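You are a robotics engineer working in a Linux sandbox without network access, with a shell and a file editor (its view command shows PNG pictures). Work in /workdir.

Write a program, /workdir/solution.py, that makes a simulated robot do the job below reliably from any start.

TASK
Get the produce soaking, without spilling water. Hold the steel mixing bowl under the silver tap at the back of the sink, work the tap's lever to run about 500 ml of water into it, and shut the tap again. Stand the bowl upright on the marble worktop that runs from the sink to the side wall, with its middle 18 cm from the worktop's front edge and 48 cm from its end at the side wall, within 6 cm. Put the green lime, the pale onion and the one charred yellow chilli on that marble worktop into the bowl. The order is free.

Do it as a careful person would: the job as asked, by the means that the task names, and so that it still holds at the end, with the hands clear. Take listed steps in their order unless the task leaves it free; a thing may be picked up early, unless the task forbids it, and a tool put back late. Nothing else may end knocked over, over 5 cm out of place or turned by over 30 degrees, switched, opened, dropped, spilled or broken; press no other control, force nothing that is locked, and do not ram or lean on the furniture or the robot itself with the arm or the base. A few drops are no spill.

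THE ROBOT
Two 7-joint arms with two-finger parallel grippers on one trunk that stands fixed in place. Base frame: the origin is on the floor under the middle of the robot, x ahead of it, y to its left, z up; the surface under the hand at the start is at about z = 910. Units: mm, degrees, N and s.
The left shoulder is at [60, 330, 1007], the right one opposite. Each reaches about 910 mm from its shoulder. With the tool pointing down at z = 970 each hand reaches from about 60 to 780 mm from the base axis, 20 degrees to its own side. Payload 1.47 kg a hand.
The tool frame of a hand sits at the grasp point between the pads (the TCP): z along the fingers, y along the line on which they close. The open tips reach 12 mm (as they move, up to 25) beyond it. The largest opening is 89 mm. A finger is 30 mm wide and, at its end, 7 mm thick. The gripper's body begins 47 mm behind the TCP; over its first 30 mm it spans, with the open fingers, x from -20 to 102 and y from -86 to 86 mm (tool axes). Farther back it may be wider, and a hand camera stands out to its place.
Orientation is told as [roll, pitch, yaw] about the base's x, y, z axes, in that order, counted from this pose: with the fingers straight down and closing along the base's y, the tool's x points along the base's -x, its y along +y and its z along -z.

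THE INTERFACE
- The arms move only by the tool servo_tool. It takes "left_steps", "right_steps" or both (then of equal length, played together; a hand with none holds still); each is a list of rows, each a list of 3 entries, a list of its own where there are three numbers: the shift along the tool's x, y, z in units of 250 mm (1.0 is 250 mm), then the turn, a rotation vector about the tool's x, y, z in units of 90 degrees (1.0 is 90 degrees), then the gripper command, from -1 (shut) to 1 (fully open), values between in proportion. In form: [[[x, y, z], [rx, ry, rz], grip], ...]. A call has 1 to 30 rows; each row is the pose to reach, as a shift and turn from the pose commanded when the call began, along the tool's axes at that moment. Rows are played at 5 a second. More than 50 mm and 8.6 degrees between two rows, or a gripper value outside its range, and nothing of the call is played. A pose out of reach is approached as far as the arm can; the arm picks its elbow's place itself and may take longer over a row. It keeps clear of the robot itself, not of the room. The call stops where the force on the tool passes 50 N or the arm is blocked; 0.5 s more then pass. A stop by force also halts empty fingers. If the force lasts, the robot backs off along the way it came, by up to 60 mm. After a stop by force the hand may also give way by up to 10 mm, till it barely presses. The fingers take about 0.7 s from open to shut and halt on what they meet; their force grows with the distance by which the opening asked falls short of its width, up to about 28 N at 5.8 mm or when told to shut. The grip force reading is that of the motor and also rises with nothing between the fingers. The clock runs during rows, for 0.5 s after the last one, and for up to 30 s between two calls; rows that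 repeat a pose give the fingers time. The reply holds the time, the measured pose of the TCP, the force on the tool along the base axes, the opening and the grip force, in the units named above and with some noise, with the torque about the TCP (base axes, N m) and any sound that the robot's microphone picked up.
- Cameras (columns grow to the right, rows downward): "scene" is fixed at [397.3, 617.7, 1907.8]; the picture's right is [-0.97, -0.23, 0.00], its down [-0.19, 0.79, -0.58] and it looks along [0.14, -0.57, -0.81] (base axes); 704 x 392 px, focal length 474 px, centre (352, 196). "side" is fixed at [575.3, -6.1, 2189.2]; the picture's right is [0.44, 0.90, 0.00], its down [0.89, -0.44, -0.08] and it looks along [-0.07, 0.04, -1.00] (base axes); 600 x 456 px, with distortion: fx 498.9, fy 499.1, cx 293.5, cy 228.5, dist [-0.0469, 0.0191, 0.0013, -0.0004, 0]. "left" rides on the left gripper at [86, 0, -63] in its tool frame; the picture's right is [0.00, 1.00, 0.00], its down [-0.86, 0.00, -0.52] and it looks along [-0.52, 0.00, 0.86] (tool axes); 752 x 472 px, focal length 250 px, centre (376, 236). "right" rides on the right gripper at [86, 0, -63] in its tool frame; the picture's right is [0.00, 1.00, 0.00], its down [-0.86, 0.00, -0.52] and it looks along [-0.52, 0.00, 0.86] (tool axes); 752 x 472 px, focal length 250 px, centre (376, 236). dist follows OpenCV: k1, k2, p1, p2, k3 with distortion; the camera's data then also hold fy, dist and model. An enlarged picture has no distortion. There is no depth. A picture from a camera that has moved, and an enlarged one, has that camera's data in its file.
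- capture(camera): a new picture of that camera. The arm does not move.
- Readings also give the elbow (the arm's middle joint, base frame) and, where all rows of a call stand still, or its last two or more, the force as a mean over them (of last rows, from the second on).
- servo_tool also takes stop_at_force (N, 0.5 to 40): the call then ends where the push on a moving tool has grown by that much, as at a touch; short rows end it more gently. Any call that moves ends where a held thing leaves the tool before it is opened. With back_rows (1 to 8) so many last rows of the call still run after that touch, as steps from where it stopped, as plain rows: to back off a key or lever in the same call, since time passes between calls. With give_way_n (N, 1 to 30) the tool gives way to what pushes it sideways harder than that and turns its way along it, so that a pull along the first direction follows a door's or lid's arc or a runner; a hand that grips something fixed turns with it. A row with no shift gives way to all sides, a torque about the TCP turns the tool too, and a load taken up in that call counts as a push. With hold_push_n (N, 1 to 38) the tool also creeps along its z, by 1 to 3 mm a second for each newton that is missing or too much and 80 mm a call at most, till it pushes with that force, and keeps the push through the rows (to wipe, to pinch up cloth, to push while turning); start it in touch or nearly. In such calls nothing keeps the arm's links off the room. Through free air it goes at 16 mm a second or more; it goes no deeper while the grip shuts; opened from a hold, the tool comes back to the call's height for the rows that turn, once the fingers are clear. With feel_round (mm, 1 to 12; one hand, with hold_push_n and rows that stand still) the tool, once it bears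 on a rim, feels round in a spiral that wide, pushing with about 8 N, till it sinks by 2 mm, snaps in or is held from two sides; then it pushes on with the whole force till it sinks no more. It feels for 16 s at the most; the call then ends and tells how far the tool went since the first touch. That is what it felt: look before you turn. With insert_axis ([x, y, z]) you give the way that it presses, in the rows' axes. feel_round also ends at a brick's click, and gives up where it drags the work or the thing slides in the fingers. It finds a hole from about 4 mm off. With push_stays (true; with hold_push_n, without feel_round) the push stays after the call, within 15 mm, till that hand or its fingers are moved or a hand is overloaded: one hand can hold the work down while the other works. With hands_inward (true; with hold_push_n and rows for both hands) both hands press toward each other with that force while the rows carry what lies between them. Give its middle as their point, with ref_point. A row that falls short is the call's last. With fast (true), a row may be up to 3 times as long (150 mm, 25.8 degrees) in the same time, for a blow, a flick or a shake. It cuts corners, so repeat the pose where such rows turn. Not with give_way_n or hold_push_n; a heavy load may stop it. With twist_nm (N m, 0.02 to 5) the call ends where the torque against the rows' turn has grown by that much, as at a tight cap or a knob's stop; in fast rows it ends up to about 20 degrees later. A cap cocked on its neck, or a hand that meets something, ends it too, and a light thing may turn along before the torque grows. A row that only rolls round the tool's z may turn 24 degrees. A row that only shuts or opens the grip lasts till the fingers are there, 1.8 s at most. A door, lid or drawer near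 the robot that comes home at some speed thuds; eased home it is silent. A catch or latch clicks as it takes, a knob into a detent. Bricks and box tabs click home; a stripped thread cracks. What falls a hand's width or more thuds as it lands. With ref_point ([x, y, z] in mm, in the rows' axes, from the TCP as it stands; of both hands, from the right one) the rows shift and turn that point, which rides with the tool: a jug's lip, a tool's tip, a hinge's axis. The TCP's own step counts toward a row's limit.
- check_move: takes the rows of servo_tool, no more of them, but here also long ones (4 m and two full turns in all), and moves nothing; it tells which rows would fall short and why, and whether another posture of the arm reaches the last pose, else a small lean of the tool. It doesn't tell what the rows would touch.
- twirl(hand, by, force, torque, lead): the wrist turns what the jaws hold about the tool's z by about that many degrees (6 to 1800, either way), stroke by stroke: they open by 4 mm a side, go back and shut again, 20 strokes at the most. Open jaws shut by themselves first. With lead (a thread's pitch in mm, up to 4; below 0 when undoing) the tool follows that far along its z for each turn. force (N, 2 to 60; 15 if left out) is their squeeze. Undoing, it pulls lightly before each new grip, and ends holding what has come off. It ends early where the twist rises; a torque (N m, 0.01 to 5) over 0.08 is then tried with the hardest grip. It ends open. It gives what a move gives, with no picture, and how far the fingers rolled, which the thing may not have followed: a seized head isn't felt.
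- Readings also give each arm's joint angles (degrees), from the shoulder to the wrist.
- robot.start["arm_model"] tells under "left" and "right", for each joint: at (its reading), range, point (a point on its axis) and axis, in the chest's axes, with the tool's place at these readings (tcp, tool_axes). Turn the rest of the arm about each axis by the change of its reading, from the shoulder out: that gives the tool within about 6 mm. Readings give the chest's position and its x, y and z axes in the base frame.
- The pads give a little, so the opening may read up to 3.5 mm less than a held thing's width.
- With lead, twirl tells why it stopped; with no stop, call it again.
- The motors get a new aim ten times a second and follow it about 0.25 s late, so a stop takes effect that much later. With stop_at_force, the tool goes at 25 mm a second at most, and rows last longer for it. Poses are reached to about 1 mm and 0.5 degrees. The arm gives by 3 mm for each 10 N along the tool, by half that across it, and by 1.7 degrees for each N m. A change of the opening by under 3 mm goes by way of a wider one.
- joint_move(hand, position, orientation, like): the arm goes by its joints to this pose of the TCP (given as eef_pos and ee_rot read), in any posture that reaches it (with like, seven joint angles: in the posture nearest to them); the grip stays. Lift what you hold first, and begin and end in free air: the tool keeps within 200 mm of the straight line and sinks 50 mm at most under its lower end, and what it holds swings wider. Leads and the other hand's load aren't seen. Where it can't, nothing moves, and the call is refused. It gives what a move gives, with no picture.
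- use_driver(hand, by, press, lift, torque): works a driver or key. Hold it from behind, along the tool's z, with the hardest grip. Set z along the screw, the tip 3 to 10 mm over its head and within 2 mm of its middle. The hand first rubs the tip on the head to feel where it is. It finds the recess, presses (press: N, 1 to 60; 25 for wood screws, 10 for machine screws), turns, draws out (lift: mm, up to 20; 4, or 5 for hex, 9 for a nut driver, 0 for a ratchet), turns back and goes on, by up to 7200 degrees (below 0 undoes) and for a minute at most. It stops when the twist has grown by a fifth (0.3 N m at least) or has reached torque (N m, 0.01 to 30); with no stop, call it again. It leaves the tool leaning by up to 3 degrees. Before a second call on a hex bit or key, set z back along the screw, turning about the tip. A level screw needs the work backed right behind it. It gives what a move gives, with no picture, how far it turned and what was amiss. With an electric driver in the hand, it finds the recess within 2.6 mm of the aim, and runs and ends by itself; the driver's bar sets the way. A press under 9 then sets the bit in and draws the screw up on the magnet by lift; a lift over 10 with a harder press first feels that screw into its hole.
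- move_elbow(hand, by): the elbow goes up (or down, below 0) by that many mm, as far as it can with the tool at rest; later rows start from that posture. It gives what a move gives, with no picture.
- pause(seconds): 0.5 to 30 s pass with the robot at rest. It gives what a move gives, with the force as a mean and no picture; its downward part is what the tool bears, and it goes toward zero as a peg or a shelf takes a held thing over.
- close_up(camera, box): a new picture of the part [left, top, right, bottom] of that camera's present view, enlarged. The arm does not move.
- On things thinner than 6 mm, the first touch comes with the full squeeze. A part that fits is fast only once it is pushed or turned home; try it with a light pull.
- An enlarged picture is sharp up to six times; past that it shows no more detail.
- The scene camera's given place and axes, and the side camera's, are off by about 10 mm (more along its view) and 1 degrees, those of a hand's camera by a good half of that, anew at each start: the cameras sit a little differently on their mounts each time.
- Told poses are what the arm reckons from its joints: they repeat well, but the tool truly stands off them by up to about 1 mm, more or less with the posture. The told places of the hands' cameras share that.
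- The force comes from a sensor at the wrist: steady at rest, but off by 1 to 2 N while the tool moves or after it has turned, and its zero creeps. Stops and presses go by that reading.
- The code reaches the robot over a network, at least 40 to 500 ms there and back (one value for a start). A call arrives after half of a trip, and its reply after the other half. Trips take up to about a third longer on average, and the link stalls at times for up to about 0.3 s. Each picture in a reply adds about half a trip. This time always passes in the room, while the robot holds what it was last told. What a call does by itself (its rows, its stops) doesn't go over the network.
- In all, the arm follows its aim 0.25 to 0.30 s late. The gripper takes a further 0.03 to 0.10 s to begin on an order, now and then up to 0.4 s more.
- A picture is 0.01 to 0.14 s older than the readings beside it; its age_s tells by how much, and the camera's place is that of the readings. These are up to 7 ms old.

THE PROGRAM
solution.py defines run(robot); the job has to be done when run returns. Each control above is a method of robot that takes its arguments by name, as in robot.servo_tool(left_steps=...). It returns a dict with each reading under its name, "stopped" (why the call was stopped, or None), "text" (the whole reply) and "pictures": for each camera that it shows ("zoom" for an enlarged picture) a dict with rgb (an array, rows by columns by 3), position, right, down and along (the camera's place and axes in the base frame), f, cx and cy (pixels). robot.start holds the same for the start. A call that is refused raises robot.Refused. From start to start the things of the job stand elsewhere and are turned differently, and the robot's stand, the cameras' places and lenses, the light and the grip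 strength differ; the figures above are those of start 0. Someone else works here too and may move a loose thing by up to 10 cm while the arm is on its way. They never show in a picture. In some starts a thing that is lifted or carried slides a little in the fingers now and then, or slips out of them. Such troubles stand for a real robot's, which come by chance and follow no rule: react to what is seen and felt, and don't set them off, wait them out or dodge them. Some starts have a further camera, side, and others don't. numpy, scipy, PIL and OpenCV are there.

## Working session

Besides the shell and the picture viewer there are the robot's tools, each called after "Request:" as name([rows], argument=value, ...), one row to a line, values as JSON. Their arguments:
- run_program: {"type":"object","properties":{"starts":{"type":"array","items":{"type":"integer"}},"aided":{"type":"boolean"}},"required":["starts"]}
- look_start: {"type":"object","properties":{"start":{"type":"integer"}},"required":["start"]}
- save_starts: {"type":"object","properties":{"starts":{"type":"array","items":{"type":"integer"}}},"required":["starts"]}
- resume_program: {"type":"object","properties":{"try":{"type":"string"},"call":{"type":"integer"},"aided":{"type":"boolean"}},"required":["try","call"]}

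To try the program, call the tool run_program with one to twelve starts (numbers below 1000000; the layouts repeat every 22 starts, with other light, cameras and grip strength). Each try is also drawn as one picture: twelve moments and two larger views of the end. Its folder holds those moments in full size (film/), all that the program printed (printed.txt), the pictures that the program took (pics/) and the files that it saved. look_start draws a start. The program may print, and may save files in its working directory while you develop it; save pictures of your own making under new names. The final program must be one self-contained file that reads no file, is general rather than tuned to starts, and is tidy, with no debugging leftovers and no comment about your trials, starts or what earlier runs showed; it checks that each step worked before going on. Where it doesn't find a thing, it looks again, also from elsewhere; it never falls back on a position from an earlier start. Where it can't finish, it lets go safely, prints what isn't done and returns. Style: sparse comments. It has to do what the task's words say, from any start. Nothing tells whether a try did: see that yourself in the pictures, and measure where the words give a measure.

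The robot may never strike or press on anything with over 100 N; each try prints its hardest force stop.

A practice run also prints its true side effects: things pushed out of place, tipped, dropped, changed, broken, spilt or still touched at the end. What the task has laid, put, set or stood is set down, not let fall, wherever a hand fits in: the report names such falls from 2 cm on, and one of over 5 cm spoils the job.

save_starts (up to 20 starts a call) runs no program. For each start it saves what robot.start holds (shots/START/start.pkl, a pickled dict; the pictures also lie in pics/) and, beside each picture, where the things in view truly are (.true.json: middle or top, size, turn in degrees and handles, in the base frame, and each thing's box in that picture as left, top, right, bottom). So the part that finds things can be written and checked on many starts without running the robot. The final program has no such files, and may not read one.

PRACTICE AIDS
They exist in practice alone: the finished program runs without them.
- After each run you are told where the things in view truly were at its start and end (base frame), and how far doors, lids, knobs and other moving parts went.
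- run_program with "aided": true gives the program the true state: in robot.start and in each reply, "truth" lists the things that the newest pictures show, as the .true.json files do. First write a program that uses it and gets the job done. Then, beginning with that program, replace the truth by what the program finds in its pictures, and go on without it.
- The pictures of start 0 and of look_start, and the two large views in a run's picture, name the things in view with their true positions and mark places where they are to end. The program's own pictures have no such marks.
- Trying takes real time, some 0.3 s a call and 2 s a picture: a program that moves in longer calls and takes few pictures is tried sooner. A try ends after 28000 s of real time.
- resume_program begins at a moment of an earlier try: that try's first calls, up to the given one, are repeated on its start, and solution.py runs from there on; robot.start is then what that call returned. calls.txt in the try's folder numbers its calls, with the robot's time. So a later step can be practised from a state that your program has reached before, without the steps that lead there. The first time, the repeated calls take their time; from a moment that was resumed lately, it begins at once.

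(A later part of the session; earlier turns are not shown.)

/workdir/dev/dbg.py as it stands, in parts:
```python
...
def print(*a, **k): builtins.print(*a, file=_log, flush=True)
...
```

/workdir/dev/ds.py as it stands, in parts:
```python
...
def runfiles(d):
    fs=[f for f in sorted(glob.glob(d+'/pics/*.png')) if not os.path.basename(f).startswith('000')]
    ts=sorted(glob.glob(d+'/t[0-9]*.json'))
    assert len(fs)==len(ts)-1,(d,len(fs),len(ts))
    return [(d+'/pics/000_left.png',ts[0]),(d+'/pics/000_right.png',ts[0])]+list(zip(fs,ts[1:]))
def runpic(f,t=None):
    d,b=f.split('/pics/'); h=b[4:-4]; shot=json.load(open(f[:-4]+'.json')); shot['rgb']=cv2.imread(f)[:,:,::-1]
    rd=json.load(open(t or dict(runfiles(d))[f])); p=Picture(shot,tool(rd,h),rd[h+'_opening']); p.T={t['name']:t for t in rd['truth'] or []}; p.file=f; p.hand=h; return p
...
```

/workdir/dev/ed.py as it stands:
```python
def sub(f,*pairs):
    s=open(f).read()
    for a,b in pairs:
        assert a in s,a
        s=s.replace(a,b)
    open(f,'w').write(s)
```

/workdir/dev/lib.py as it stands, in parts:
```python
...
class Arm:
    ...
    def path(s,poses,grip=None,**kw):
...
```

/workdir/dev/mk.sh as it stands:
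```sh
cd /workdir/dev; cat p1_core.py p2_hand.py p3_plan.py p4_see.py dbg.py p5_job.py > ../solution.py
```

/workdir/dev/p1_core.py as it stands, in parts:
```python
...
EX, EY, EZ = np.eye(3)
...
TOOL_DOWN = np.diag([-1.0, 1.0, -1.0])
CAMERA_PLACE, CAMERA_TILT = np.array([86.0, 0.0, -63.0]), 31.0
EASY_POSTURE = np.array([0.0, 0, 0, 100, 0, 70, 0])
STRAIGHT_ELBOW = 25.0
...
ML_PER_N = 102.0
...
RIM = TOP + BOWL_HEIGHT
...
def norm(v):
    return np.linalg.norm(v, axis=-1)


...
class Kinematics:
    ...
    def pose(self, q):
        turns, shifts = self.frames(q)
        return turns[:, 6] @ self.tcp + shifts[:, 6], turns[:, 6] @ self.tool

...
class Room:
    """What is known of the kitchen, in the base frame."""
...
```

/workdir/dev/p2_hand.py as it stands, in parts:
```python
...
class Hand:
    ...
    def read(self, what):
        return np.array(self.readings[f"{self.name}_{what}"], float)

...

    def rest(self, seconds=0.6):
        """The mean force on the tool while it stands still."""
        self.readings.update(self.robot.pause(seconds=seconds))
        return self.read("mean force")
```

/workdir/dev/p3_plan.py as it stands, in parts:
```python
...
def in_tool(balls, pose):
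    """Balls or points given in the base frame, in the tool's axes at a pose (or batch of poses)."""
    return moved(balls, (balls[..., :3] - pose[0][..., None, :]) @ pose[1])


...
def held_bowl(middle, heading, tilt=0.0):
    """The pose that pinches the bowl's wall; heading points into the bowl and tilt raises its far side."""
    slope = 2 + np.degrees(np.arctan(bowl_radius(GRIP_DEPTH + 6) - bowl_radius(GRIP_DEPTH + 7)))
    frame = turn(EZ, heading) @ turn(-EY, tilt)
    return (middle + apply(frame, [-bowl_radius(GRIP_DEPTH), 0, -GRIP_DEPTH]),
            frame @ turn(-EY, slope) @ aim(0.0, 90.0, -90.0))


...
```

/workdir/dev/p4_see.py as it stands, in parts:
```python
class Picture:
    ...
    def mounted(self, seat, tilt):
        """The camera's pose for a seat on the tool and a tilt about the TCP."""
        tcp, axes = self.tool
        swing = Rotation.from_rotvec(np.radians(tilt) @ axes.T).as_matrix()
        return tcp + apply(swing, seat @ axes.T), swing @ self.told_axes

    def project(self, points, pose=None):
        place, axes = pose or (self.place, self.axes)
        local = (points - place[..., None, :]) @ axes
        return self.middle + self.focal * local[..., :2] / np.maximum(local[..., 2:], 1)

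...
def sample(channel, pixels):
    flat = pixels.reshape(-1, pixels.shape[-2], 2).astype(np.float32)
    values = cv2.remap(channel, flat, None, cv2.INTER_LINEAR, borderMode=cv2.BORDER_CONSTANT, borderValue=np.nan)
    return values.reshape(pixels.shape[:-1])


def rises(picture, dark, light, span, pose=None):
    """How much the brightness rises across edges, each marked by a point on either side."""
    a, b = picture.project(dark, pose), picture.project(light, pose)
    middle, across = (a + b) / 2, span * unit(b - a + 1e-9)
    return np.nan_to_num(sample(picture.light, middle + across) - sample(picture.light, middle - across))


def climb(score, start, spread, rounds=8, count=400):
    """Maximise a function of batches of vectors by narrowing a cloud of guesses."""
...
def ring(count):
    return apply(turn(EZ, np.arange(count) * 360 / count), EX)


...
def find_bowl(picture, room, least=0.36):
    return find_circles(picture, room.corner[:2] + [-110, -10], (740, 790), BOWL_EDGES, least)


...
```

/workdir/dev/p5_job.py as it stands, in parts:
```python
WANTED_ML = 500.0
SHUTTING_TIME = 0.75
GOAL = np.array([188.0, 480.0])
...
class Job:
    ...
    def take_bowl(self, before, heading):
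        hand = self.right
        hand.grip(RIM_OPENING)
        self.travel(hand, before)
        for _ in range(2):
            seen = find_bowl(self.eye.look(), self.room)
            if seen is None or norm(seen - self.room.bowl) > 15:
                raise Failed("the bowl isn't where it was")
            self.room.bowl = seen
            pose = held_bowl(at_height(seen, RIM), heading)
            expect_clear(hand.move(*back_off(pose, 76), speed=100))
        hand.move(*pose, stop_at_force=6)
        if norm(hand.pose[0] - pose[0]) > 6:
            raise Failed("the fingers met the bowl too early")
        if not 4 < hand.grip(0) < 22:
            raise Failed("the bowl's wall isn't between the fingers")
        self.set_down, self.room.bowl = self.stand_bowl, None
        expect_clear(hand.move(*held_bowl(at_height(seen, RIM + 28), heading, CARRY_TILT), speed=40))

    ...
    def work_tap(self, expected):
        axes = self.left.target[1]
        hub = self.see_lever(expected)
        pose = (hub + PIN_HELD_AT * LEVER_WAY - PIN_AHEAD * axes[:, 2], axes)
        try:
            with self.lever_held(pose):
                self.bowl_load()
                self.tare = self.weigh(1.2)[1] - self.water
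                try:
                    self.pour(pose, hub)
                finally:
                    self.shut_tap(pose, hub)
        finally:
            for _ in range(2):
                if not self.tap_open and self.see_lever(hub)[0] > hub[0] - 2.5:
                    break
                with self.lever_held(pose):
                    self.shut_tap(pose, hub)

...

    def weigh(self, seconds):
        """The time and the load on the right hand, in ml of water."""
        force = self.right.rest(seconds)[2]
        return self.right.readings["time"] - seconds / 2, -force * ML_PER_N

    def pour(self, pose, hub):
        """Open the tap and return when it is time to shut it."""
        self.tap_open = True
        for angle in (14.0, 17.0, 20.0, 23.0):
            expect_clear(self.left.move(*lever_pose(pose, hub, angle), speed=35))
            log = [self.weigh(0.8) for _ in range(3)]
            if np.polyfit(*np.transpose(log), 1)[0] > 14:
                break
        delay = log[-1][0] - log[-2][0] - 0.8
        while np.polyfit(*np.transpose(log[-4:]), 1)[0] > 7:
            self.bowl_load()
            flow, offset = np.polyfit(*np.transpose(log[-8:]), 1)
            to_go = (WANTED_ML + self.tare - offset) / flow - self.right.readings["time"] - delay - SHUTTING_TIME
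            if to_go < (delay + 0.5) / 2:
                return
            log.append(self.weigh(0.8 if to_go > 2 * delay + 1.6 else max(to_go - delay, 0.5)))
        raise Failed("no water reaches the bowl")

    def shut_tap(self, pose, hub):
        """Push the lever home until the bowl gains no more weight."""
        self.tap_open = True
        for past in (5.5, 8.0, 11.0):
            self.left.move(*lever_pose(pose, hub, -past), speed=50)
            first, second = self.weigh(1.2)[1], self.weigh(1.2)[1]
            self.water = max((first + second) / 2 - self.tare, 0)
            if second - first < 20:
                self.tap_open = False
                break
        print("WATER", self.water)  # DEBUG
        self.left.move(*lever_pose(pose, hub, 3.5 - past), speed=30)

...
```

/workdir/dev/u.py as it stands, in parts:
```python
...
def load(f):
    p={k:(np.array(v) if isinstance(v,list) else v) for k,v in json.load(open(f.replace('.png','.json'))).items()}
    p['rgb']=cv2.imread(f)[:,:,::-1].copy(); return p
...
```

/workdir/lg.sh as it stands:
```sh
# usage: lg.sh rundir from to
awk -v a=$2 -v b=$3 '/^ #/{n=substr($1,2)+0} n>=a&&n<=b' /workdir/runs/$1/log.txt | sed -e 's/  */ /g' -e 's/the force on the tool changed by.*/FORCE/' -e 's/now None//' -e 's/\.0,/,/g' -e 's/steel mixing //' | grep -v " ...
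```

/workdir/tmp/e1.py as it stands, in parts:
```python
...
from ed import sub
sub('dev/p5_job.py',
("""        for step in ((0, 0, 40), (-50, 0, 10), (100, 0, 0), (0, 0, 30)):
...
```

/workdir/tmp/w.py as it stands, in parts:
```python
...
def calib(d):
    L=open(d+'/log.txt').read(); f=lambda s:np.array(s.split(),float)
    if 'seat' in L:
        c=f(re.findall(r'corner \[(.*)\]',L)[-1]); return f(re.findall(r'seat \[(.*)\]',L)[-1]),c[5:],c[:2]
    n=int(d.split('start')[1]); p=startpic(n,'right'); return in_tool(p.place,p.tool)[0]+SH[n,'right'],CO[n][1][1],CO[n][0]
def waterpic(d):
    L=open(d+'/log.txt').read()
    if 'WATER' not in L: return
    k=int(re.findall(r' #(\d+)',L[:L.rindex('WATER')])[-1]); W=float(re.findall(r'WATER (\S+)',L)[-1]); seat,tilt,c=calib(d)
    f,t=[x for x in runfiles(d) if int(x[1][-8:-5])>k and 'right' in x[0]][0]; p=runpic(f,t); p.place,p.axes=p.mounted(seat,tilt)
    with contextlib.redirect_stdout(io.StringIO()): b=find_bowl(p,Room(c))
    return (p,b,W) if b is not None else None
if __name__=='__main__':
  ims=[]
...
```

View /workdir/tmp/last.png

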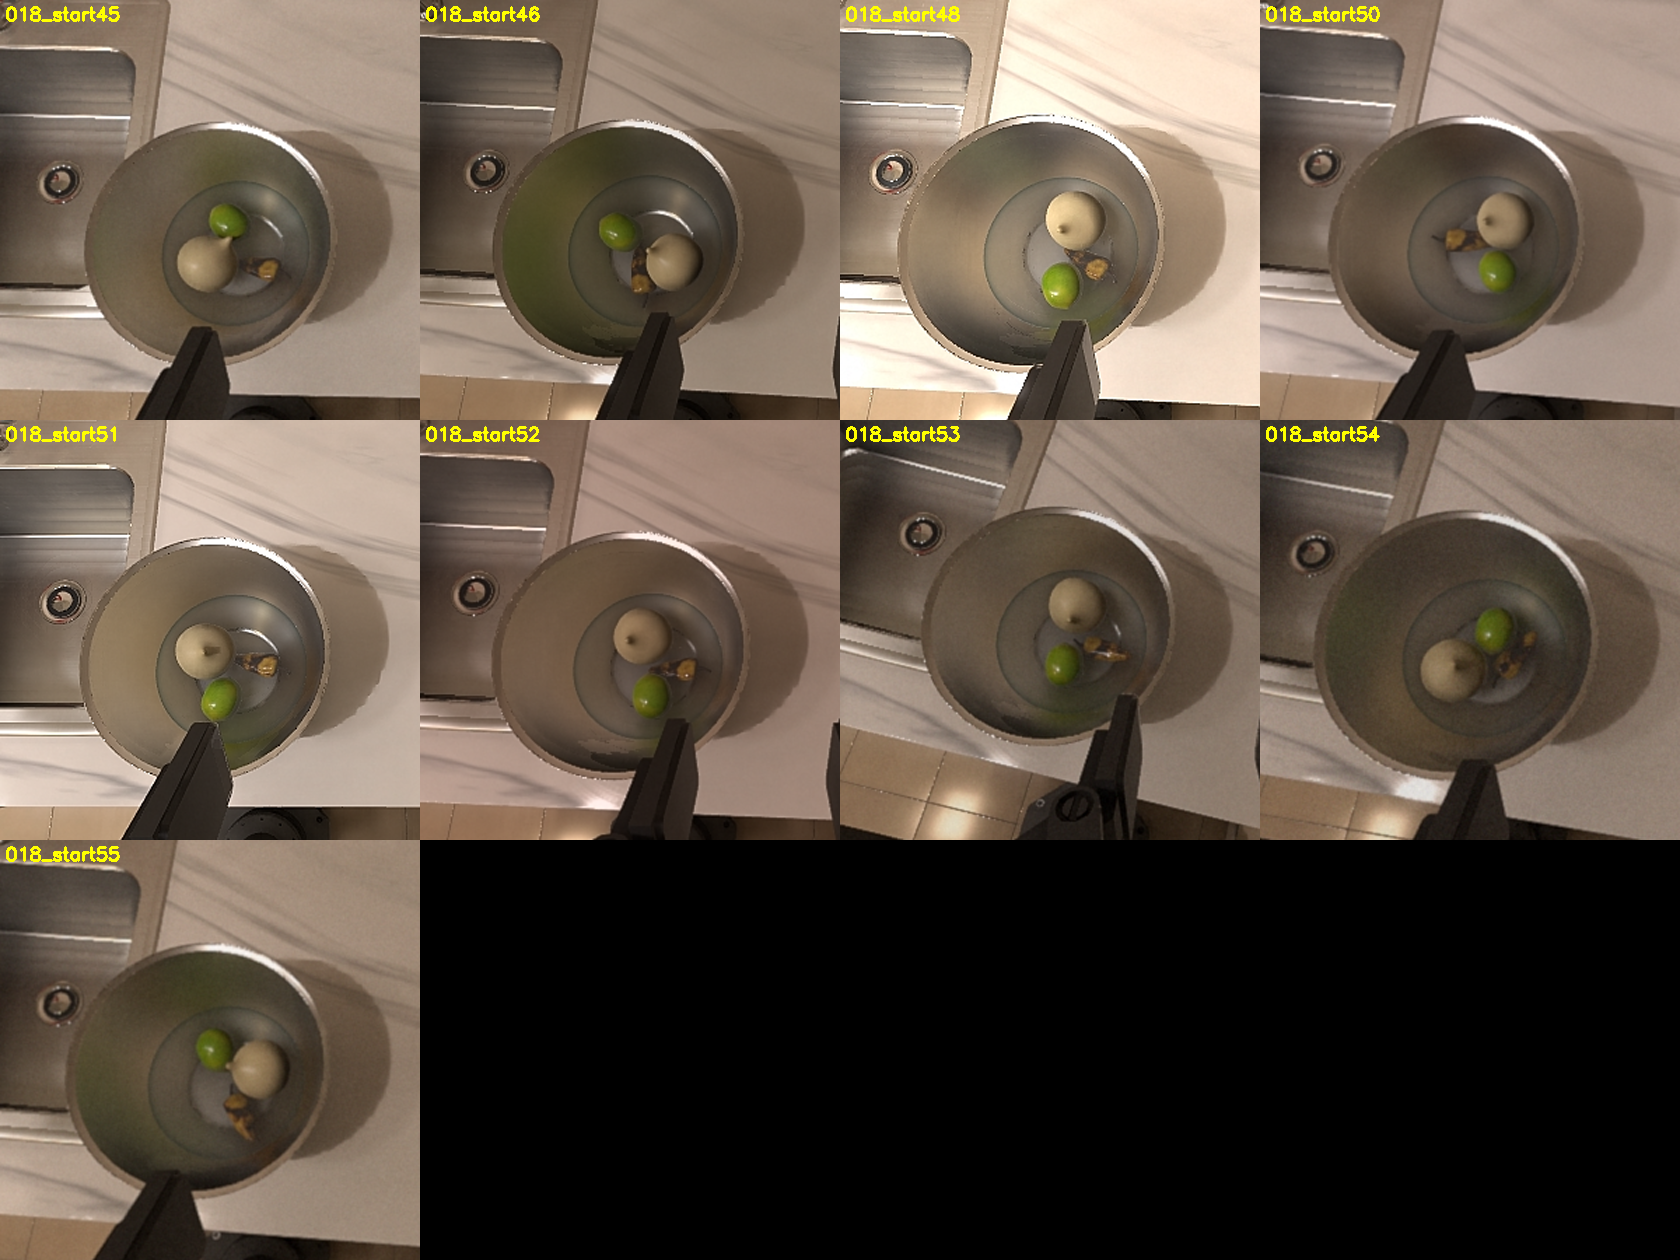

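```bash
cd /workdir; cat > tmp/ring.py <<'E'
import sys
exec(open('/workdir/tmp/w.py').read().split("if __name__")[0])
def ringfit(p,b):
    r_,g_,b_=np.moveaxis(np.log(cv2.GaussianBlur(p.rgb,(0,0),0.7)+6),2,0)
    ch=((g_+b_)/2-r_).astype(np.float32)
    R=ring(90)
    def sc(G):
        r=G[:,2]; z=RIM-137*np.sqrt(1-np.clip(r/121,0,.99)**2)
        c=np.column_stack([G[:,0],G[:,1],z])[:,None]
        v=lambda k:np.nan_to_num(sample(ch,p.project(c+R*(r+k)[:,None,None])))
        return np.tanh(15*(v(-1.0)-v(3.5))).mean(1)+0.5*np.tanh(15*(v(-1)-v(-5))).mean(1)
    g=np.mgrid[-6:7:1.5,-6:7:1.5,74:96:1.0].reshape(3,-1).T+[*b,0]
    best=g[np.argmax(sc(g))]
    return climb(sc,best,[1,1,.7])
def rimfit(p,b):
    R=ring(180)
    def sc(G):
        c=np.column_stack([G[:,0],G[:,1],0*G[:,0]+RIM-1.7])[:,None]
        return np.abs(np.tanh(6*rises(p,c+R*(G[:,2]-.1)[:,None,None],c+R*(G[:,2]+.1)[:,None,None],1))).mean(1)
    return climb(sc,[*b,129.3],[1.5,1.5,1])
out=[]
for d in sorted(sum([glob.glob(f'/workdir/runs/{r}*') for r in sys.argv[1:]],[])):
    L=open(d+'/log.txt').read()
    if 'WATER' not in L: continue
    k=int(re.findall(r' #(\d+)',L[:L.rindex('WATER')])[-1]); W=float(re.findall(r'WATER (\S+)',L)[-1]); seat,tilt,c=calib(d)
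    rs=[]
    for f,t in [x for x in runfiles(d) if int(x[1][-8:-5])>k and 'right' in x[0]]:
        p=runpic(f,t); p.place,p.axes=p.mounted(seat,tilt)
        if p.place[2]<1350 or p.place[0]>c[0]+200: continue
        with contextlib.redirect_stdout(io.StringIO()): b=find_bowl(p,Room(c))
        if b is None: continue
        (x,y,r),s=ringfit(p,b); rs.append((round(r,1),round(float(s),2)))
    print(d[14:],round(W),rs); out.append((W,rs[0][0]))
o=np.array(out); k=np.polyfit(o[:,1]-84,o[:,0],1); print(k,np.corrcoef(o.T)[0,1],o.std(0),o.mean(0))
E
python3 tmp/ring.py 017 018 2>&1 | sed 's/np.float64//g'
```

```text
017_start41 521 [((87.6), 0.67), ((88.5), 0.74), ((90.4), 0.73), ((93.2), 0.88)]
017_start44 527 [((88.3), 0.58), ((89.6), 0.64), ((90.7), 0.7), ((94.1), 0.8)]
017_start47 503 [((86.2), 0.61), ((87.3), 0.74), ((90.4), 0.84), ((92.6), 0.78)]
017_start49 537 [((86.9), 0.64), ((88.1), 0.73), ((89.7), 0.77), ((92.7), 0.87)]
018_start45 494 [((85.7), 0.61), ((87.1), 0.74), ((88.3), 0.74), ((91.3), 0.78)]
018_start46 529 [((89.0), 0.68), ((90.5), 0.7), ((93.6), 0.79), ((95.1), 0.73)]
018_start48 481 [((86.0), 0.71), ((87.3), 0.81), ((90.2), 0.87), ((92.4), 0.84)]
018_start50 458 [((86.8), 0.61), ((88.1), 0.66), ((89.6), 0.73), ((92.7), 0.82)]
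018_start51 524 [((88.0), 0.66), ((89.2), 0.74), ((90.9), 0.77), ((94.0), 0.86)]
018_start52 484 [((84.2), 0.59), ((86.5), 0.63), ((90.2), 0.77), ((90.9), 0.69)]
018_start53 520 [((87.1), 0.61), ((88.5), 0.61), ((92.5), 0.7), ((92.7), 0.8)]
018_start54 504 [((86.5), 0.68), ((87.6), 0.73), ((90.8), 0.78), ((92.9), 0.8)]
018_start55 552 [((87.2), 0.65), ((88.6), 0.67), ((90.2), 0.69), ((93.3), 0.78)]
[ 12.4 474.8] 0.5905005383653812 [25.   1.2] [510.5  86.9]
```

```bash
cd /workdir; bash lg.sh 018_start50 17 42 130;  bash lg.sh 018_start55 17 42 130 | grep -v "^lever"; cat > solution.py <<'E'
import json
def run(robot):
    L=[]
    for i in range(150):
        r=robot.pause(seconds=1.0)
        L.append([r['time'],*r['right_mean force'],*r['right_wrist_torque'],*r['left_mean force'],*r['left_wrist_torque'],*r['right_contact_force'],*r['right_eef_pos'],*r['right_ee_rot']])
    print(r['text'])
    json.dump(L,open('drift.json','w'))
E
```

```text
 #17 servo r t30.7 p [ 429 -186 991] F [0.64, 0.02, -0.02] T [0.04, 0.02, -0.03] o 14.4 25.6 q [ -6 -26 17 141 31 55 -162]
 #18 servo r t31.9 p [ 430 -182 1007] F [0.2, -0.2, -3.7] T [-0.32, 0.16, 0.02] o 14.7 25.3 q [ -6 -28 15 142 37 56 -166]
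 #19 servo r t50.0 p [598 171 940] F [-0.5, 0.8, -3.3] T [-0.45, 0.09, -0.06] o 14.7 24.9 q [ 22 40 27 78 -9 40 -110]
 #20 servo r t51.6 p [599 171 940] F [0.19, 0.08, -3.4] T [-0.32, 0.17, 0.01] o 14.7 25.4 q [ 22 41 27 77 -9 40 -110]
 #21 servo l t52.8 p [ 385 480 1228] F [-1.35, 0.18, -0.7] T [-0.05, -0.2, -0.06] o 35.5 0.0 q [-25 -45 0 125 -1 65 1]
 #22 joint l t55.3 p [ 577 11 1336] F [-1.2, 0.1, -0.5] T [-0.1, -0.13, 0.05] o 35.5 0.1 q [ 18 -9 13 101 -8 22 -10] dq 1
 #23 joint l t57.2 p [ 829 242 1082] F [-1.4, 0.1, -0.5] T [-0.05, -0.16, -0.04] o 35.5 0.1 q [ 40 38 -43 78 4 25 23] dq 1
 #24 capture left
lever [ 1.8 -1.5 0. ] 0.89
 #25 servo l t58.2 p [ 831 242 1082] F [-1.3, 0.2, -0.4] T [-0.05, -0.14, -0.05] o 35.5 0.0 q [ 40 38 -43 78 4 25 23]
 #26 servo l t61.0 p [ 872 253 1047] F [-0.2, -0.5, 0.0] T [0.04, -0.03, 0.04] o 35.5 0.1 q [ 31 48 -38 66 8 26 22]
 #27 servo l t62.2 p [ 872 252 1048] F [0.08, -0.98, -0.09] T [0.15, 0.03, 0.0] o 11.2 26.7 q [ 31 48 -38 66 7 26 22]
 #28 pause r t64.0 p [599 172 940] F [0.59, -0.2, -3.59] T [-0.27, 0.23, 0.05] o 14.7 25.0 q [ 22 41 27 77 -9 40 -110]
 #29 servo l t65.5 p [ 855 253 1046] F [10.7, -2.3, -0.2] T [-0.03, -0.33, 0.02] o 11.2 26.9 q [ 33 43 -37 75 8 20 21]
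 #30 pause r t66.8 p [599 172 939] F [0.13, -0.06, -3.62] T [-0.39, 0.18, 0.0] o 14.4 25.7 q [ 22 41 26 77 -9 41 -110]
 #31 pause r t68.2 p [599 172 939] F [0.03, 0.13, -4.24] T [-0.44, 0.2, 0.0] o 14.4 26.1 q [ 22 41 26 77 -9 41 -110]
 #32 pause r t69.8 p [599 172 939] F [-0.02, 0, -4.78] T [-0.51, 0.23, 0.0] o 14.4 25.3 q [ 22 41 26 77 -9 41 -110]
 #33 pause r t71.2 p [599 172 939] F [0.06, -0.03, -5.22] T [-0.61, 0.27, -0.01] o 14.4 25.9 q [ 22 41 26 77 -9 41 -110]
 #34 pause r t72.6 p [599 172 939] F [0.06, -0.08, -5.84] T [-0.59, 0.29, 0.01] o 14.4 25.7 q [ 22 41 26 77 -9 41 -110]
 #35 pause r t74.0 p [599 171 938] F [0.15, -0.02, -6.43] T [-0.64, 0.3, 0.01] o 14.7 25.2 q [ 22 41 26 77 -9 41 -110]
 #36 pause r t75.4 p [599 172 938] F [-0.16, -0.14, -6.74] T [-0.7, 0.27, -0.03] o 16.0 24.9 q [ 22 41 26 77 -9 41 -110]
 #37 pause r t77.8 p [598 172 938] F [0.26, 0.19, -7.33] T [-0.86, 0.42, 0.02] o 16.6 24.2 q [ 22 41 26 76 -9 42 -110]
 #38 servo l t79.2 p [ 877 253 1048] F [-9.9, -1.2, 1.3] T [-0.58, 0.27, -0.03] o 11.2 26.7 q [ 30 49 -37 62 7 29 21]
 #39 pause r t81.0 p [598 171 938] F [0.32, 0.06, -8.12] T [-0.88, 0.42, 0.01] o 16.6 24.3 q [ 22 41 26 76 -9 42 -110]
 #40 pause r t82.8 p [598 171 938] F [0.4, 0.14, -8.04] T [-0.88, 0.45, 0.02] o 16.6 24.0 q [ 22 41 26 76 -9 42 -110]
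WATER 457.97999999999985
 #41 servo l t83.8 p [ 876 253 1048] F [5.4, -1.4, 0.8] T [-0.16, -0.05, -0.01] o 11.2 27.0 q [ 30 49 -37 63 7 27 22]
 #42 servo l t85.2 p [ 877 253 1048] F [-0.16, -0.65, -0.07] T [0.03, -0.03, 0.05] o 35.5 0.0 q [ 30 49 -37 63 7 27 22]
 #17 servo r t32.3 p [ 442 -153 991] F [-0.34, 0.27, 0.13] T [-0.06, 0, 0.1] o 12.1 19.9 q [ 11 -25 12 144 16 41 -117]
 #18 servo r t33.7 p [ 446 -150 1007] F [0.1, 0, -3.3] T [-0.2, 0.27, -0.04] o 12.1 19.3 q [ 13 -28 9 146 20 37 -120]
 #19 servo r t51.1 p [616 174 934] F [-0.5, -0.4, -3.0] T [-0.32, 0.13, -0.01] o 12.3 19.2 q [ 28 45 17 67 0 48 -122]
 #20 servo r t52.0 p [616 174 934] F [0.01, 0.06, -3.41] T [-0.35, 0.14, 0.0] o 12.3 19.1 q [ 28 45 17 67 0 48 -122]
 #21 servo l t53.2 p [ 384 481 1228] F [0.22, -0.13, 0.0] T [0.01, 0.02, 0.02] o 35.6 0.1 q [-24 -45 -1 125 -1 65 1]
 #22 joint l t57.1 p [ 594 58 1423] F [0.1, 0.1, -0.3] T [-0.03, -0.06, -0.01] o 35.6 0.1 q [ 39 -8 -10 89 -12 27 -27] dq 2
 #23 joint l t59.7 p [ 829 241 1082] F [0.5, 0.1, 0.1] T [-0.02, 0.04, -0.01] o 35.6 0.1 q [ 40 38 -43 78 4 25 23] dq 1
 #24 capture left
 #25 servo l t60.9 p [ 830 242 1082] F [0.1, 0.1, 0.0] T [-0.02, 0, -0.01] o 35.6 0.0 q [ 40 38 -43 78 4 25 23]
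 #26 servo l t63.9 p [ 871 253 1048] F [0.2, -0.4, 0.3] T [0.02, 0.03, 0.05] o 35.6 0.0 q [ 31 48 -38 66 8 26 22]
 #27 servo l t65.0 p [ 871 253 1048] F [0.15, -0.41, 0.04] T [0.14, 0.03, 0.0] o 11.2 20.8 q [ 31 48 -38 66 7 26 22]
 #28 pause r t67.0 p [615 175 934] F [0.16, 0, -3.31] T [-0.34, 0.15, 0.01] o 12.3 19.4 q [ 29 45 17 67 0 48 -121]
 #29 servo l t68.5 p [ 855 254 1046] F [10.7, -1.2, 0.0] T [-0.01, -0.27, 0.02] o 11.2 21.2 q [ 33 43 -37 75 8 20 21]
 #30 pause r t70.0 p [616 175 934] F [-0.02, 0.02, -3.56] T [-0.42, 0.16, 0.0] o 12.3 19.5 q [ 29 45 17 67 0 48 -121]
 #31 pause r t71.4 p [616 175 933] F [0.05, 0.03, -4.14] T [-0.5, 0.19, 0.0] o 12.8 19.0 q [ 29 45 17 67 0 48 -121]
 #32 pause r t72.9 p [616 175 933] F [0.09, -0.03, -4.57] T [-0.51, 0.23, 0.01] o 13.2 18.7 q [ 29 45 17 66 0 48 -121]
 #33 pause r t74.4 p [616 175 933] F [0.18, -0.04, -4.95] T [-0.58, 0.26, 0.01] o 13.2 18.6 q [ 29 45 17 66 0 48 -121]
 #34 pause r t75.9 p [616 175 933] F [0.18, 0.03, -5.44] T [-0.62, 0.28, 0.01] o 15.2 18.4 q [ 29 45 17 66 0 48 -121]
 #35 pause r t77.3 p [615 175 933] F [0.06, 0.14, -6.02] T [-0.68, 0.29, 0.0] o 15.2 18.2 q [ 29 46 17 66 0 48 -121]
 #36 pause r t78.8 p [615 175 933] F [0.25, -0.04, -6.42] T [-0.73, 0.33, 0.02] o 15.2 18.2 q [ 29 46 17 66 0 49 -121]
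 #37 pause r t80.4 p [616 174 932] F [-0.02, -0.22, -7.11] T [-0.72, 0.29, 0.0] o 15.2 18.3 q [ 29 46 17 66 0 48 -121]
 #38 pause r t82.2 p [616 174 932] F [-0.04, -0.17, -7.81] T [-0.82, 0.34, 0.01] o 15.2 17.9 q [ 29 46 17 66 0 48 -121]
 #39 servo l t83.7 p [ 874 253 1048] F [-13.1, -0.4, 0.5] T [-0.38, 0.13, 0.03] o 11.2 20.9 q [ 30 49 -38 63 7 28 22]
 #40 pause r t85.6 p [615 174 932] F [0.15, 0.13, -8.71] T [-0.92, 0.36, 0.0] o 15.2 18.3 q [ 29 46 17 66 0 49 -121]
 #41 pause r t87.5 p [615 174 932] F [0.22, 0.14, -8.74] T [-0.9, 0.4, 0.01] o 15.2 17.9 q [ 29 46 17 66 0 49 -121]
WATER 552.33
 #42 servo l t88.7 p [ 874 253 1048] F [2.6, -0.5, 0.0] T [-0.04, -0.04, -0.04] o 11.2 20.7 q [ 31 48 -38 65 7 27 22]
```

Request:
resume_program(try="018_start50", call=20)

```text
start 50: the program ran to its end; ended at 291 s after 150 calls; force stops 0; side effects: mixing bowl is still touched; picture: runs/019_start50/film.png
truly, at the start (base frame, mm): steel mixing bowl middle [474.0, -80.0, 972.0], turned -90.0 degrees; sink unit worktop top [635.0, -270.0, 910.0], turned -90.0 degrees; roasted chilli middle [542.0, -433.0, 920.0], turned 45.0 degrees; lime middle [431.0, -433.0, 934.0]; onion middle [643.0, -391.0, 949.0], turned -12.0 degrees
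truly, at the end (base frame, mm): steel mixing bowl middle [646.0, 276.0, 926.0], turned -91.0 degrees; sink unit worktop top [635.0, -270.0, 910.0], turned -90.0 degrees; roasted chilli middle [542.0, -433.0, 920.0], turned 45.0 degrees; lime middle [431.0, -433.0, 934.0]; onion middle [643.0, -391.0, 949.0], turned -12.0 degrees; tap lever middle [875.0, 258.0, 982.0], turned to 0.0 degrees (shut 0.0, open 40.0); tap spout middle [797.0, 318.0, 1182.0], turned to 0.0 degrees (shut 0.0, open 60.0); sponge middle [530.0, 650.0, 926.0]; plug middle [869.0, 508.0, 926.0], turned -90.0 degrees
truly, parts that move: tap spout turns from 0 (shut) to 60 (open) degrees: 0 at the start, 0 to 0 on the way, 0 at the end; tap lever turns from 0 (shut) to 40 (open) degrees: 0 at the start, 0 to 0 on the way, 0 at the end
time: 290.7
left_eef_pos: [384.3, 480.4, 1228.4]
left_ee_rot: [0.2, 35.0, -154.6]
left_contact_force: [-1.8, 0.3, -1.3]
left_mean force: [-1.83, 0.3, -1.21]
left_wrist_torque: [-0.05, -0.32, -0.09]
left_opening: 89.0
left_finger_force: 0.0
left_joint angles: [-24.6, -45.0, -0.1, 125.0, -0.3, 65.0, 0.7]
left_elbow: [-94.8, 259.0, 1251.1]
right_eef_pos: [598.4, 171.9, 939.9]
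right_ee_rot: [27.0, 0.2, -25.8]
right_contact_force: [-0.5, 0.2, -3.7]
right_mean force: [-0.38, 0.22, -3.68]
right_wrist_torque: [-0.35, 0.07, -0.04]
right_opening: 14.4
right_finger_force: 25.3
right_joint angles: [21.8, 40.7, 26.6, 77.4, -8.7, 40.4, -109.9]
right_elbow: [261.8, -223.9, 1199.0]
chest position: [-0.0, -0.0, 1007.0]
chest axes: [[1.0, 0.0, -0.0001], [0.0, 1.0, 0.0], [0.0001, 0.0, 1.0]]
```

```bash
cd /workdir; cp solution.py tmp/drift_sol.py; bash dev/mk.sh; cat > tmp/dr.py <<'E'
import json,numpy as np,cv2,sys
L=np.array(json.load(open(sys.argv[1]+'/drift.json')))
t=L[:,0]-L[0,0]
im=np.full((1200,1400,3),255,np.uint8)
names='rFx rFy rFz rTx rTy rTz lFx lFy lFz lTx lTy lTz'.split()
for i in range(12):
    v=L[:,1+i]-L[:,1+i].mean(); sc=100 if 'F' in names[i] else 500
    cv2.line(im,(0,50+100*i),(1400,50+100*i),(200,200,200))
    cv2.polylines(im,[np.column_stack([t/t[-1]*1380+10,50+100*i-v*sc]).astype(np.int32)],False,(0,0,0) if i%2 else (200,0,0),1,cv2.LINE_AA)
    cv2.putText(im,names[i],(5,20+100*i),0,.5,(0,0,255))
    print(names[i],'sf',[round(float(np.std(v[k:]-v[:-k])),3) for k in (1,2,4,8,12,16,32,64)])
cv2.imwrite('tmp/m.png',im)
print((L[:,13:16]-L[:,1:4]).std(0), L[:,16:].std(0))
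E
python3 tmp/dr.py runs/019_start50
```

```text
rFx sf [0.091, 0.146, 0.203, 0.236, 0.261, 0.265, 0.299, 0.34]
rFy sf [0.079, 0.115, 0.151, 0.205, 0.239, 0.254, 0.177, 0.211]
rFz sf [0.08, 0.115, 0.155, 0.197, 0.211, 0.2, 0.279, 0.22]
rTx sf [0.027, 0.033, 0.036, 0.039, 0.044, 0.049, 0.042, 0.041]
rTy sf [0.025, 0.028, 0.034, 0.038, 0.042, 0.041, 0.046, 0.047]
rTz sf [0.014, 0.016, 0.019, 0.021, 0.023, 0.024, 0.024, 0.029]
lFx sf [0.039, 0.06, 0.09, 0.109, 0.1, 0.113, 0.11, 0.115]
lFy sf [0.038, 0.057, 0.08, 0.115, 0.127, 0.13, 0.128, 0.131]
lFz sf [0.039, 0.058, 0.078, 0.095, 0.109, 0.116, 0.143, 0.066]
lTx sf [0.011, 0.013, 0.016, 0.021, 0.022, 0.022, 0.02, 0.02]
lTy sf [0.012, 0.014, 0.017, 0.019, 0.02, 0.021, 0.021, 0.02]
lTz sf [0.009, 0.01, 0.012, 0.015, 0.014, 0.016, 0.017, 0.016]
[0.11833213 0.12098207 0.13885022] [3.00000000e-02 3.69482223e-13 2.50111043e-12 0.00000000e+00
 4.99600361e-16 6.75015599e-14]
```

View /workdir/tmp/m.png

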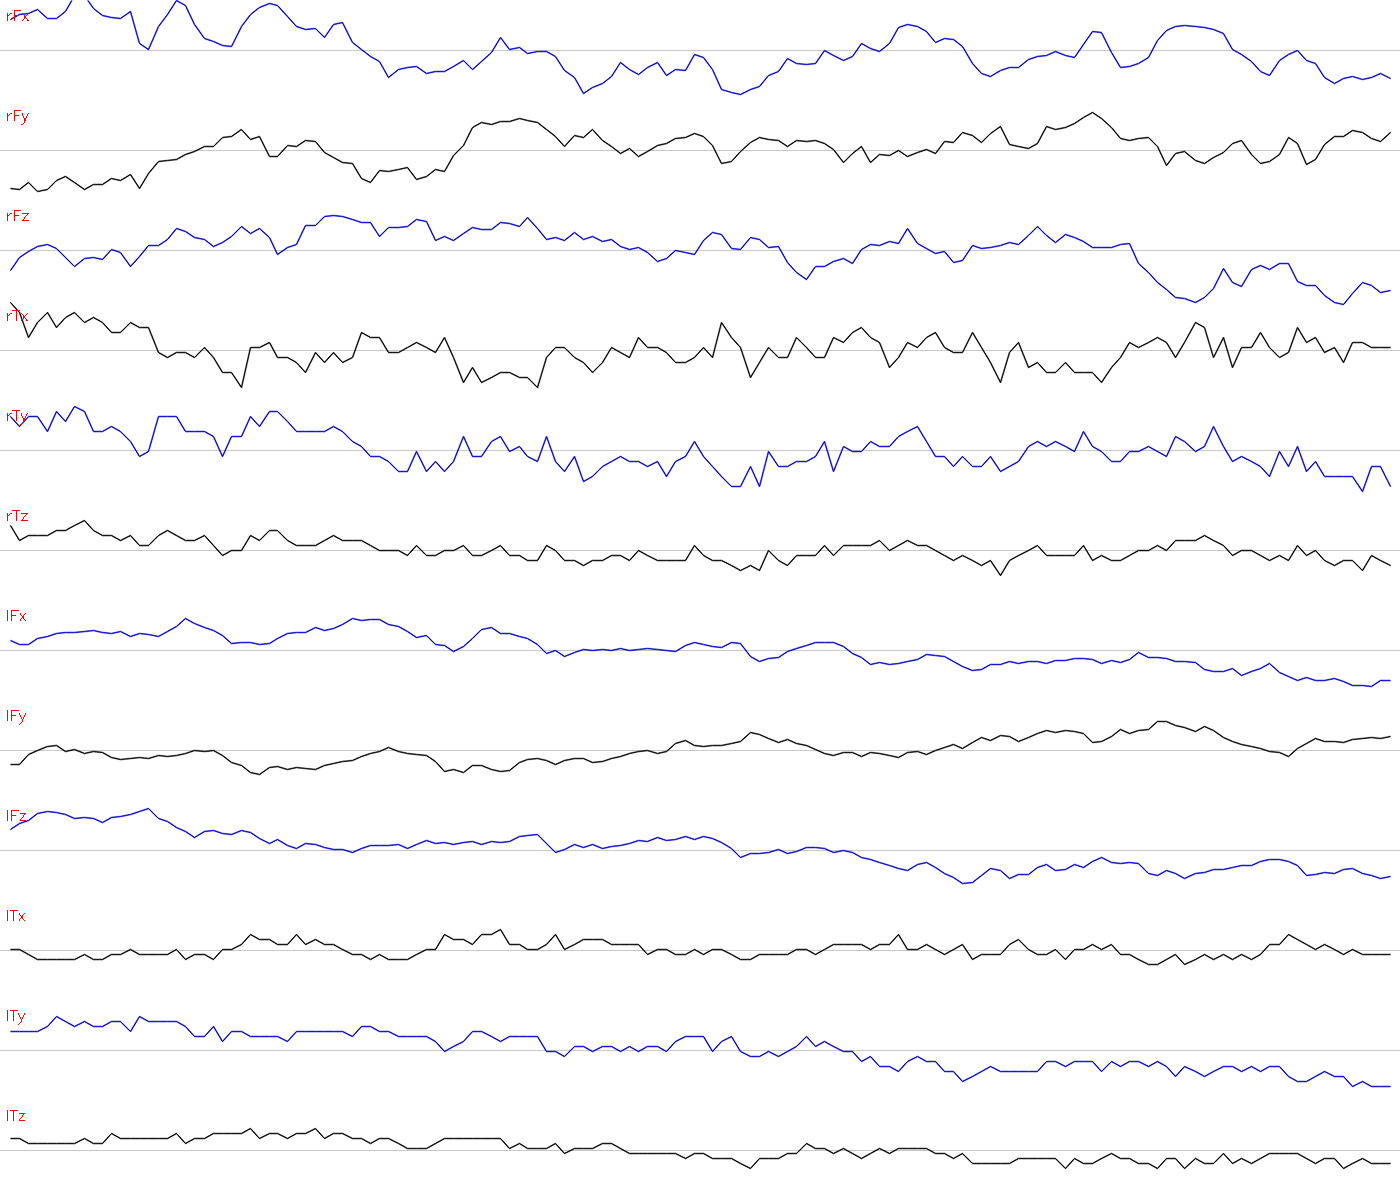

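```bash
cd /workdir; cat > tmp/dr2.py <<'E'
import json,numpy as np,sys
from scipy.spatial.transform import Rotation
np.set_printoptions(precision=4,suppress=True)
L=np.array(json.load(open(sys.argv[1]+'/drift.json')))
R=Rotation.from_euler('xyz',L[0,19:22],degrees=True).as_matrix()@np.diag([-1,1,-1.])
Fm,T,Fi=L[:,1:4]@R,L[:,4:7]@R,L[:,13:16]@R
A=np.hstack([Fm,Fi-Fm,np.ones((len(L),1))])
k=np.linalg.lstsq(A,T,rcond=None)[0]; print(k)
v=T-A@k
for i in range(3): print([round(float(np.std(v[k:,i]-v[:-k,i])),4) for k in (1,2,4,8,12,16,32,64)], v[:,i].std())
E
python3 tmp/dr2.py runs/019_start50
```

```text
[[ 0.0009 -0.1539  0.0022]
 [ 0.147  -0.0041  0.0045]
 [ 0.0013 -0.0014  0.005 ]
 [ 0.0013 -0.1391 -0.0024]
 [ 0.1427 -0.0052 -0.0121]
 [-0.0012 -0.0033  0.0084]
 [ 0.596  -0.0157 -0.0107]]
[0.0096, 0.0089, 0.0095, 0.0097, 0.0091, 0.0097, 0.0099, 0.0089] 0.006709405992303695
[0.0099, 0.0109, 0.011, 0.0103, 0.0104, 0.0106, 0.0107, 0.0104] 0.0075453843817580996
[0.0069, 0.0072, 0.0074, 0.0079, 0.0082, 0.0084, 0.0087, 0.009] 0.005983006421322404
```

```bash
cd /workdir; cat >> tmp/ring.py <<'E'
E
python3 - <<'E'
s=open('/workdir/tmp/ring.py').read()
s=s.replace("    print(d[14:],round(W),rs); out.append((W,rs[0][0]))","""    ev=[]
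    for l in L[:L.index('WATER')].split('\\n'):
        m=re.match(r' #\\d+ (\\w+) (\\w) t([\\d.]+) .* F \\[(.*?)\\] T \\[(.*?)\\] o (\\S+)',l)
        if m and m[1]=='pause': ev.append((np.array(eval(m[4])),np.array(eval(m[5])),float(m[6])))
    tj=json.load(open([x[1] for x in runfiles(d) if 'left' in x[0] and int(x[1][-8:-5])>k][0]))
    ax=Rotation.from_euler('xyz',tj['right_ee_rot'],degrees=True).as_matrix()@TOOL_DOWN
    Ts=lambda e:e[1]*1000+np.cross(148*ax[:,2],e[0])
    pl,a0=held_bowl(np.zeros(3),0.0,6.0); mid=ax@(a0.T@(held_bowl(np.zeros(3),0.0)[0]*-1-10*EZ))+148*ax[:,2]
    arm=np.cross(mid,-EZ)
    WT=((Ts(ev[-1])+Ts(ev[-2]))/2-Ts(ev[0]))@arm/(arm@arm)*102
    WF=-((ev[-1][0][2]+ev[-2][0][2])/2-ev[0][0][2])*102
    print(d[14:],round(W),'F',round(WF),'T',round(WT),'dryT',round(Ts(ev[0])@arm/(arm@arm)*102),'arm',round(norm(arm)),'open',ev[0][2],ev[-1][2],[r[0] for r in rs]); out.append((WF,(rs[0][0]+rs[-1][0]-6)/2,WT))""")
s=s[:s.index("o=np.array(out)")]+"""o=np.array(out); print(np.corrcoef(o.T).round(2).tolist(),o.std(0),o.mean(0))
for i in (0,2):
    k=np.polyfit(o[:,i]-500,o[:,1],1); print(1/k[0],k[1],np.std(o[:,1]-np.polyval(k,o[:,i]-500))/k[0])
"""
open('/workdir/tmp/ring.py','w').write(s)
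E
python3 tmp/ring.py 016 017 018 2>&1 | sed 's/np.float64//g'
```

```text
Traceback (most recent call last):
  File "/workdir/tmp/ring.py", line 37, in <module>
    tj=json.load(open([x[1] for x in runfiles(d) if 'left' in x[0] and int(x[1][-8:-5])>k][0]))
                      ~~~~~~~~~~~~~~~~~~~~~~~~~~~~~~~~~~~~~~~~~~~~~~~~~~~~~~~~~~~~~~~~~~~~^^^
IndexError: list index out of range
```

```bash
cd /workdir; python3 tmp/ring.py 017 018 2>&1 | sed 's/np.float64//g'
```

```text
017_start41 521 F 521 T 478 dryT 360 arm 180 open 14.4 17.0 [(87.6), (88.5), (90.4), (93.2)]
017_start44 527 F 527 T 543 dryT 332 arm 178 open 12.8 15.1 [(88.3), (89.6), (90.7), (94.1)]
017_start47 503 F 503 T 470 dryT 332 arm 183 open 12.3 15.3 [(86.2), (87.3), (90.4), (92.6)]
017_start49 537 F 537 T 518 dryT 318 arm 179 open 14.9 17.7 [(86.9), (88.1), (89.7), (92.7)]
018_start45 494 F 494 T 480 dryT 343 arm 189 open 14.1 16.0 [(85.7), (87.1), (88.3), (91.3)]
018_start46 529 F 529 T 550 dryT 344 arm 179 open 12.4 15.2 [(89.0), (90.5), (93.6), (95.1)]
018_start48 481 F 481 T 470 dryT 333 arm 181 open 16.3 16.3 [(86.0), (87.3), (90.2), (92.4)]
018_start50 458 F 458 T 511 dryT 318 arm 181 open 14.7 16.6 [(86.8), (88.1), (89.6), (92.7)]
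018_start51 524 F 524 T 528 dryT 334 arm 180 open 14.8 17.6 [(88.0), (89.2), (90.9), (94.0)]
018_start52 484 F 484 T 447 dryT 333 arm 182 open 14.4 19.4 [(84.2), (86.5), (90.2), (90.9)]
018_start53 520 F 520 T 521 dryT 331 arm 192 open 12.5 15.2 [(87.1), (88.5), (92.5), (92.7)]
018_start54 504 F 504 T 490 dryT 345 arm 180 open 14.3 16.4 [(86.5), (87.6), (90.8), (92.9)]
018_start55 552 F 552 T 530 dryT 323 arm 178 open 12.3 15.2 [(87.2), (88.6), (90.2), (93.3)]
[[1.0, 0.58, 0.6], [0.58, 1.0, 0.85], [0.6, 0.85, 1.0]] [25.   1.1 30.7] [510.5  86.9 502.8]
38.376652567974574 86.62613557210636 34.802908604145166
32.37569391526548 86.812795683194 19.04601445236006
```

```bash
cd /workdir; cat > tmp/e2.py <<'E'
import sys; sys.path.insert(0,'dev')
from ed import sub
sub('dev/p1_core.py',("EASY_POSTURE =","WRIST_SENSOR = np.array([0.0, 0.0, -148.0])\nEASY_POSTURE ="))
sub('dev/p2_hand.py',('''    def rest(self, seconds=0.6):
        """The mean force on the tool while it stands still."""
        self.readings.update(self.robot.pause(seconds=seconds))
        return self.read("mean force")''','''    def weight_at(self, point):
        """The weight that hangs at a point of the tool; the sensor's torque creeps far less than its force."""
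        axes = self.pose[1]
        torque = 1000 * self.read("wrist_torque") - np.cross(axes @ WRIST_SENSOR, self.read("contact_force"))
        per_newton = np.cross(EZ, axes @ (point - WRIST_SENSOR))
        return torque @ per_newton / (per_newton @ per_newton)'''))
sub('dev/p5_job.py',
('''        force = self.right.rest(seconds)[2]
        return self.right.readings["time"] - seconds / 2, -force * ML_PER_N
''','''        hand = self.right
        hand.readings.update(self.robot.pause(seconds=seconds))
        balance_point = in_tool(-10 * EZ, held_bowl(np.zeros(3), 0.0))[0]
        print("W", hand.readings["time"], round(hand.weight_at(balance_point) * ML_PER_N), round(-102 * hand.read("mean force")[2]))  # DEBUG
        return hand.readings["time"], hand.weight_at(balance_point) * ML_PER_N
'''),
("def weigh(self, seconds):","def weigh(self, seconds=0.5):"),
("self.tare = self.weigh(1.2)[1] - self.water","self.tare = np.mean([self.weigh()[1] for _ in range(3)]) - self.water"),
("log = [self.weigh(0.8) for _ in range(3)]","log = [self.weigh() for _ in range(4)]"),
("delay = log[-1][0] - log[-2][0] - 0.8","delay = (log[3][0] - log[0][0]) / 3 - 0.5"),
("log[-8:]","log[-10:]"),
("self.weigh(0.8 if to_go > 2 * delay + 1.6 else","self.weigh(0.5 if to_go > 2 * delay + 1.3 else"),
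("SHUTTING_TIME = 0.75","SHUTTING_TIME = 0.4"),
("first, second = self.weigh(1.2)[1], self.weigh(1.2)[1]","first, second = self.weigh()[1], self.weigh(2.0)[1]"),
)
E
python3 tmp/e2.py && bash dev/mk.sh && python3 -c "
import solution as s,numpy as np
import builtins
builtins.print(s.in_tool(-10 * s.EZ, s.held_bowl(np.zeros(3), 0.0)))"; rm -f log.txt
```

```text
[[  0.  120.   10.6]]
```

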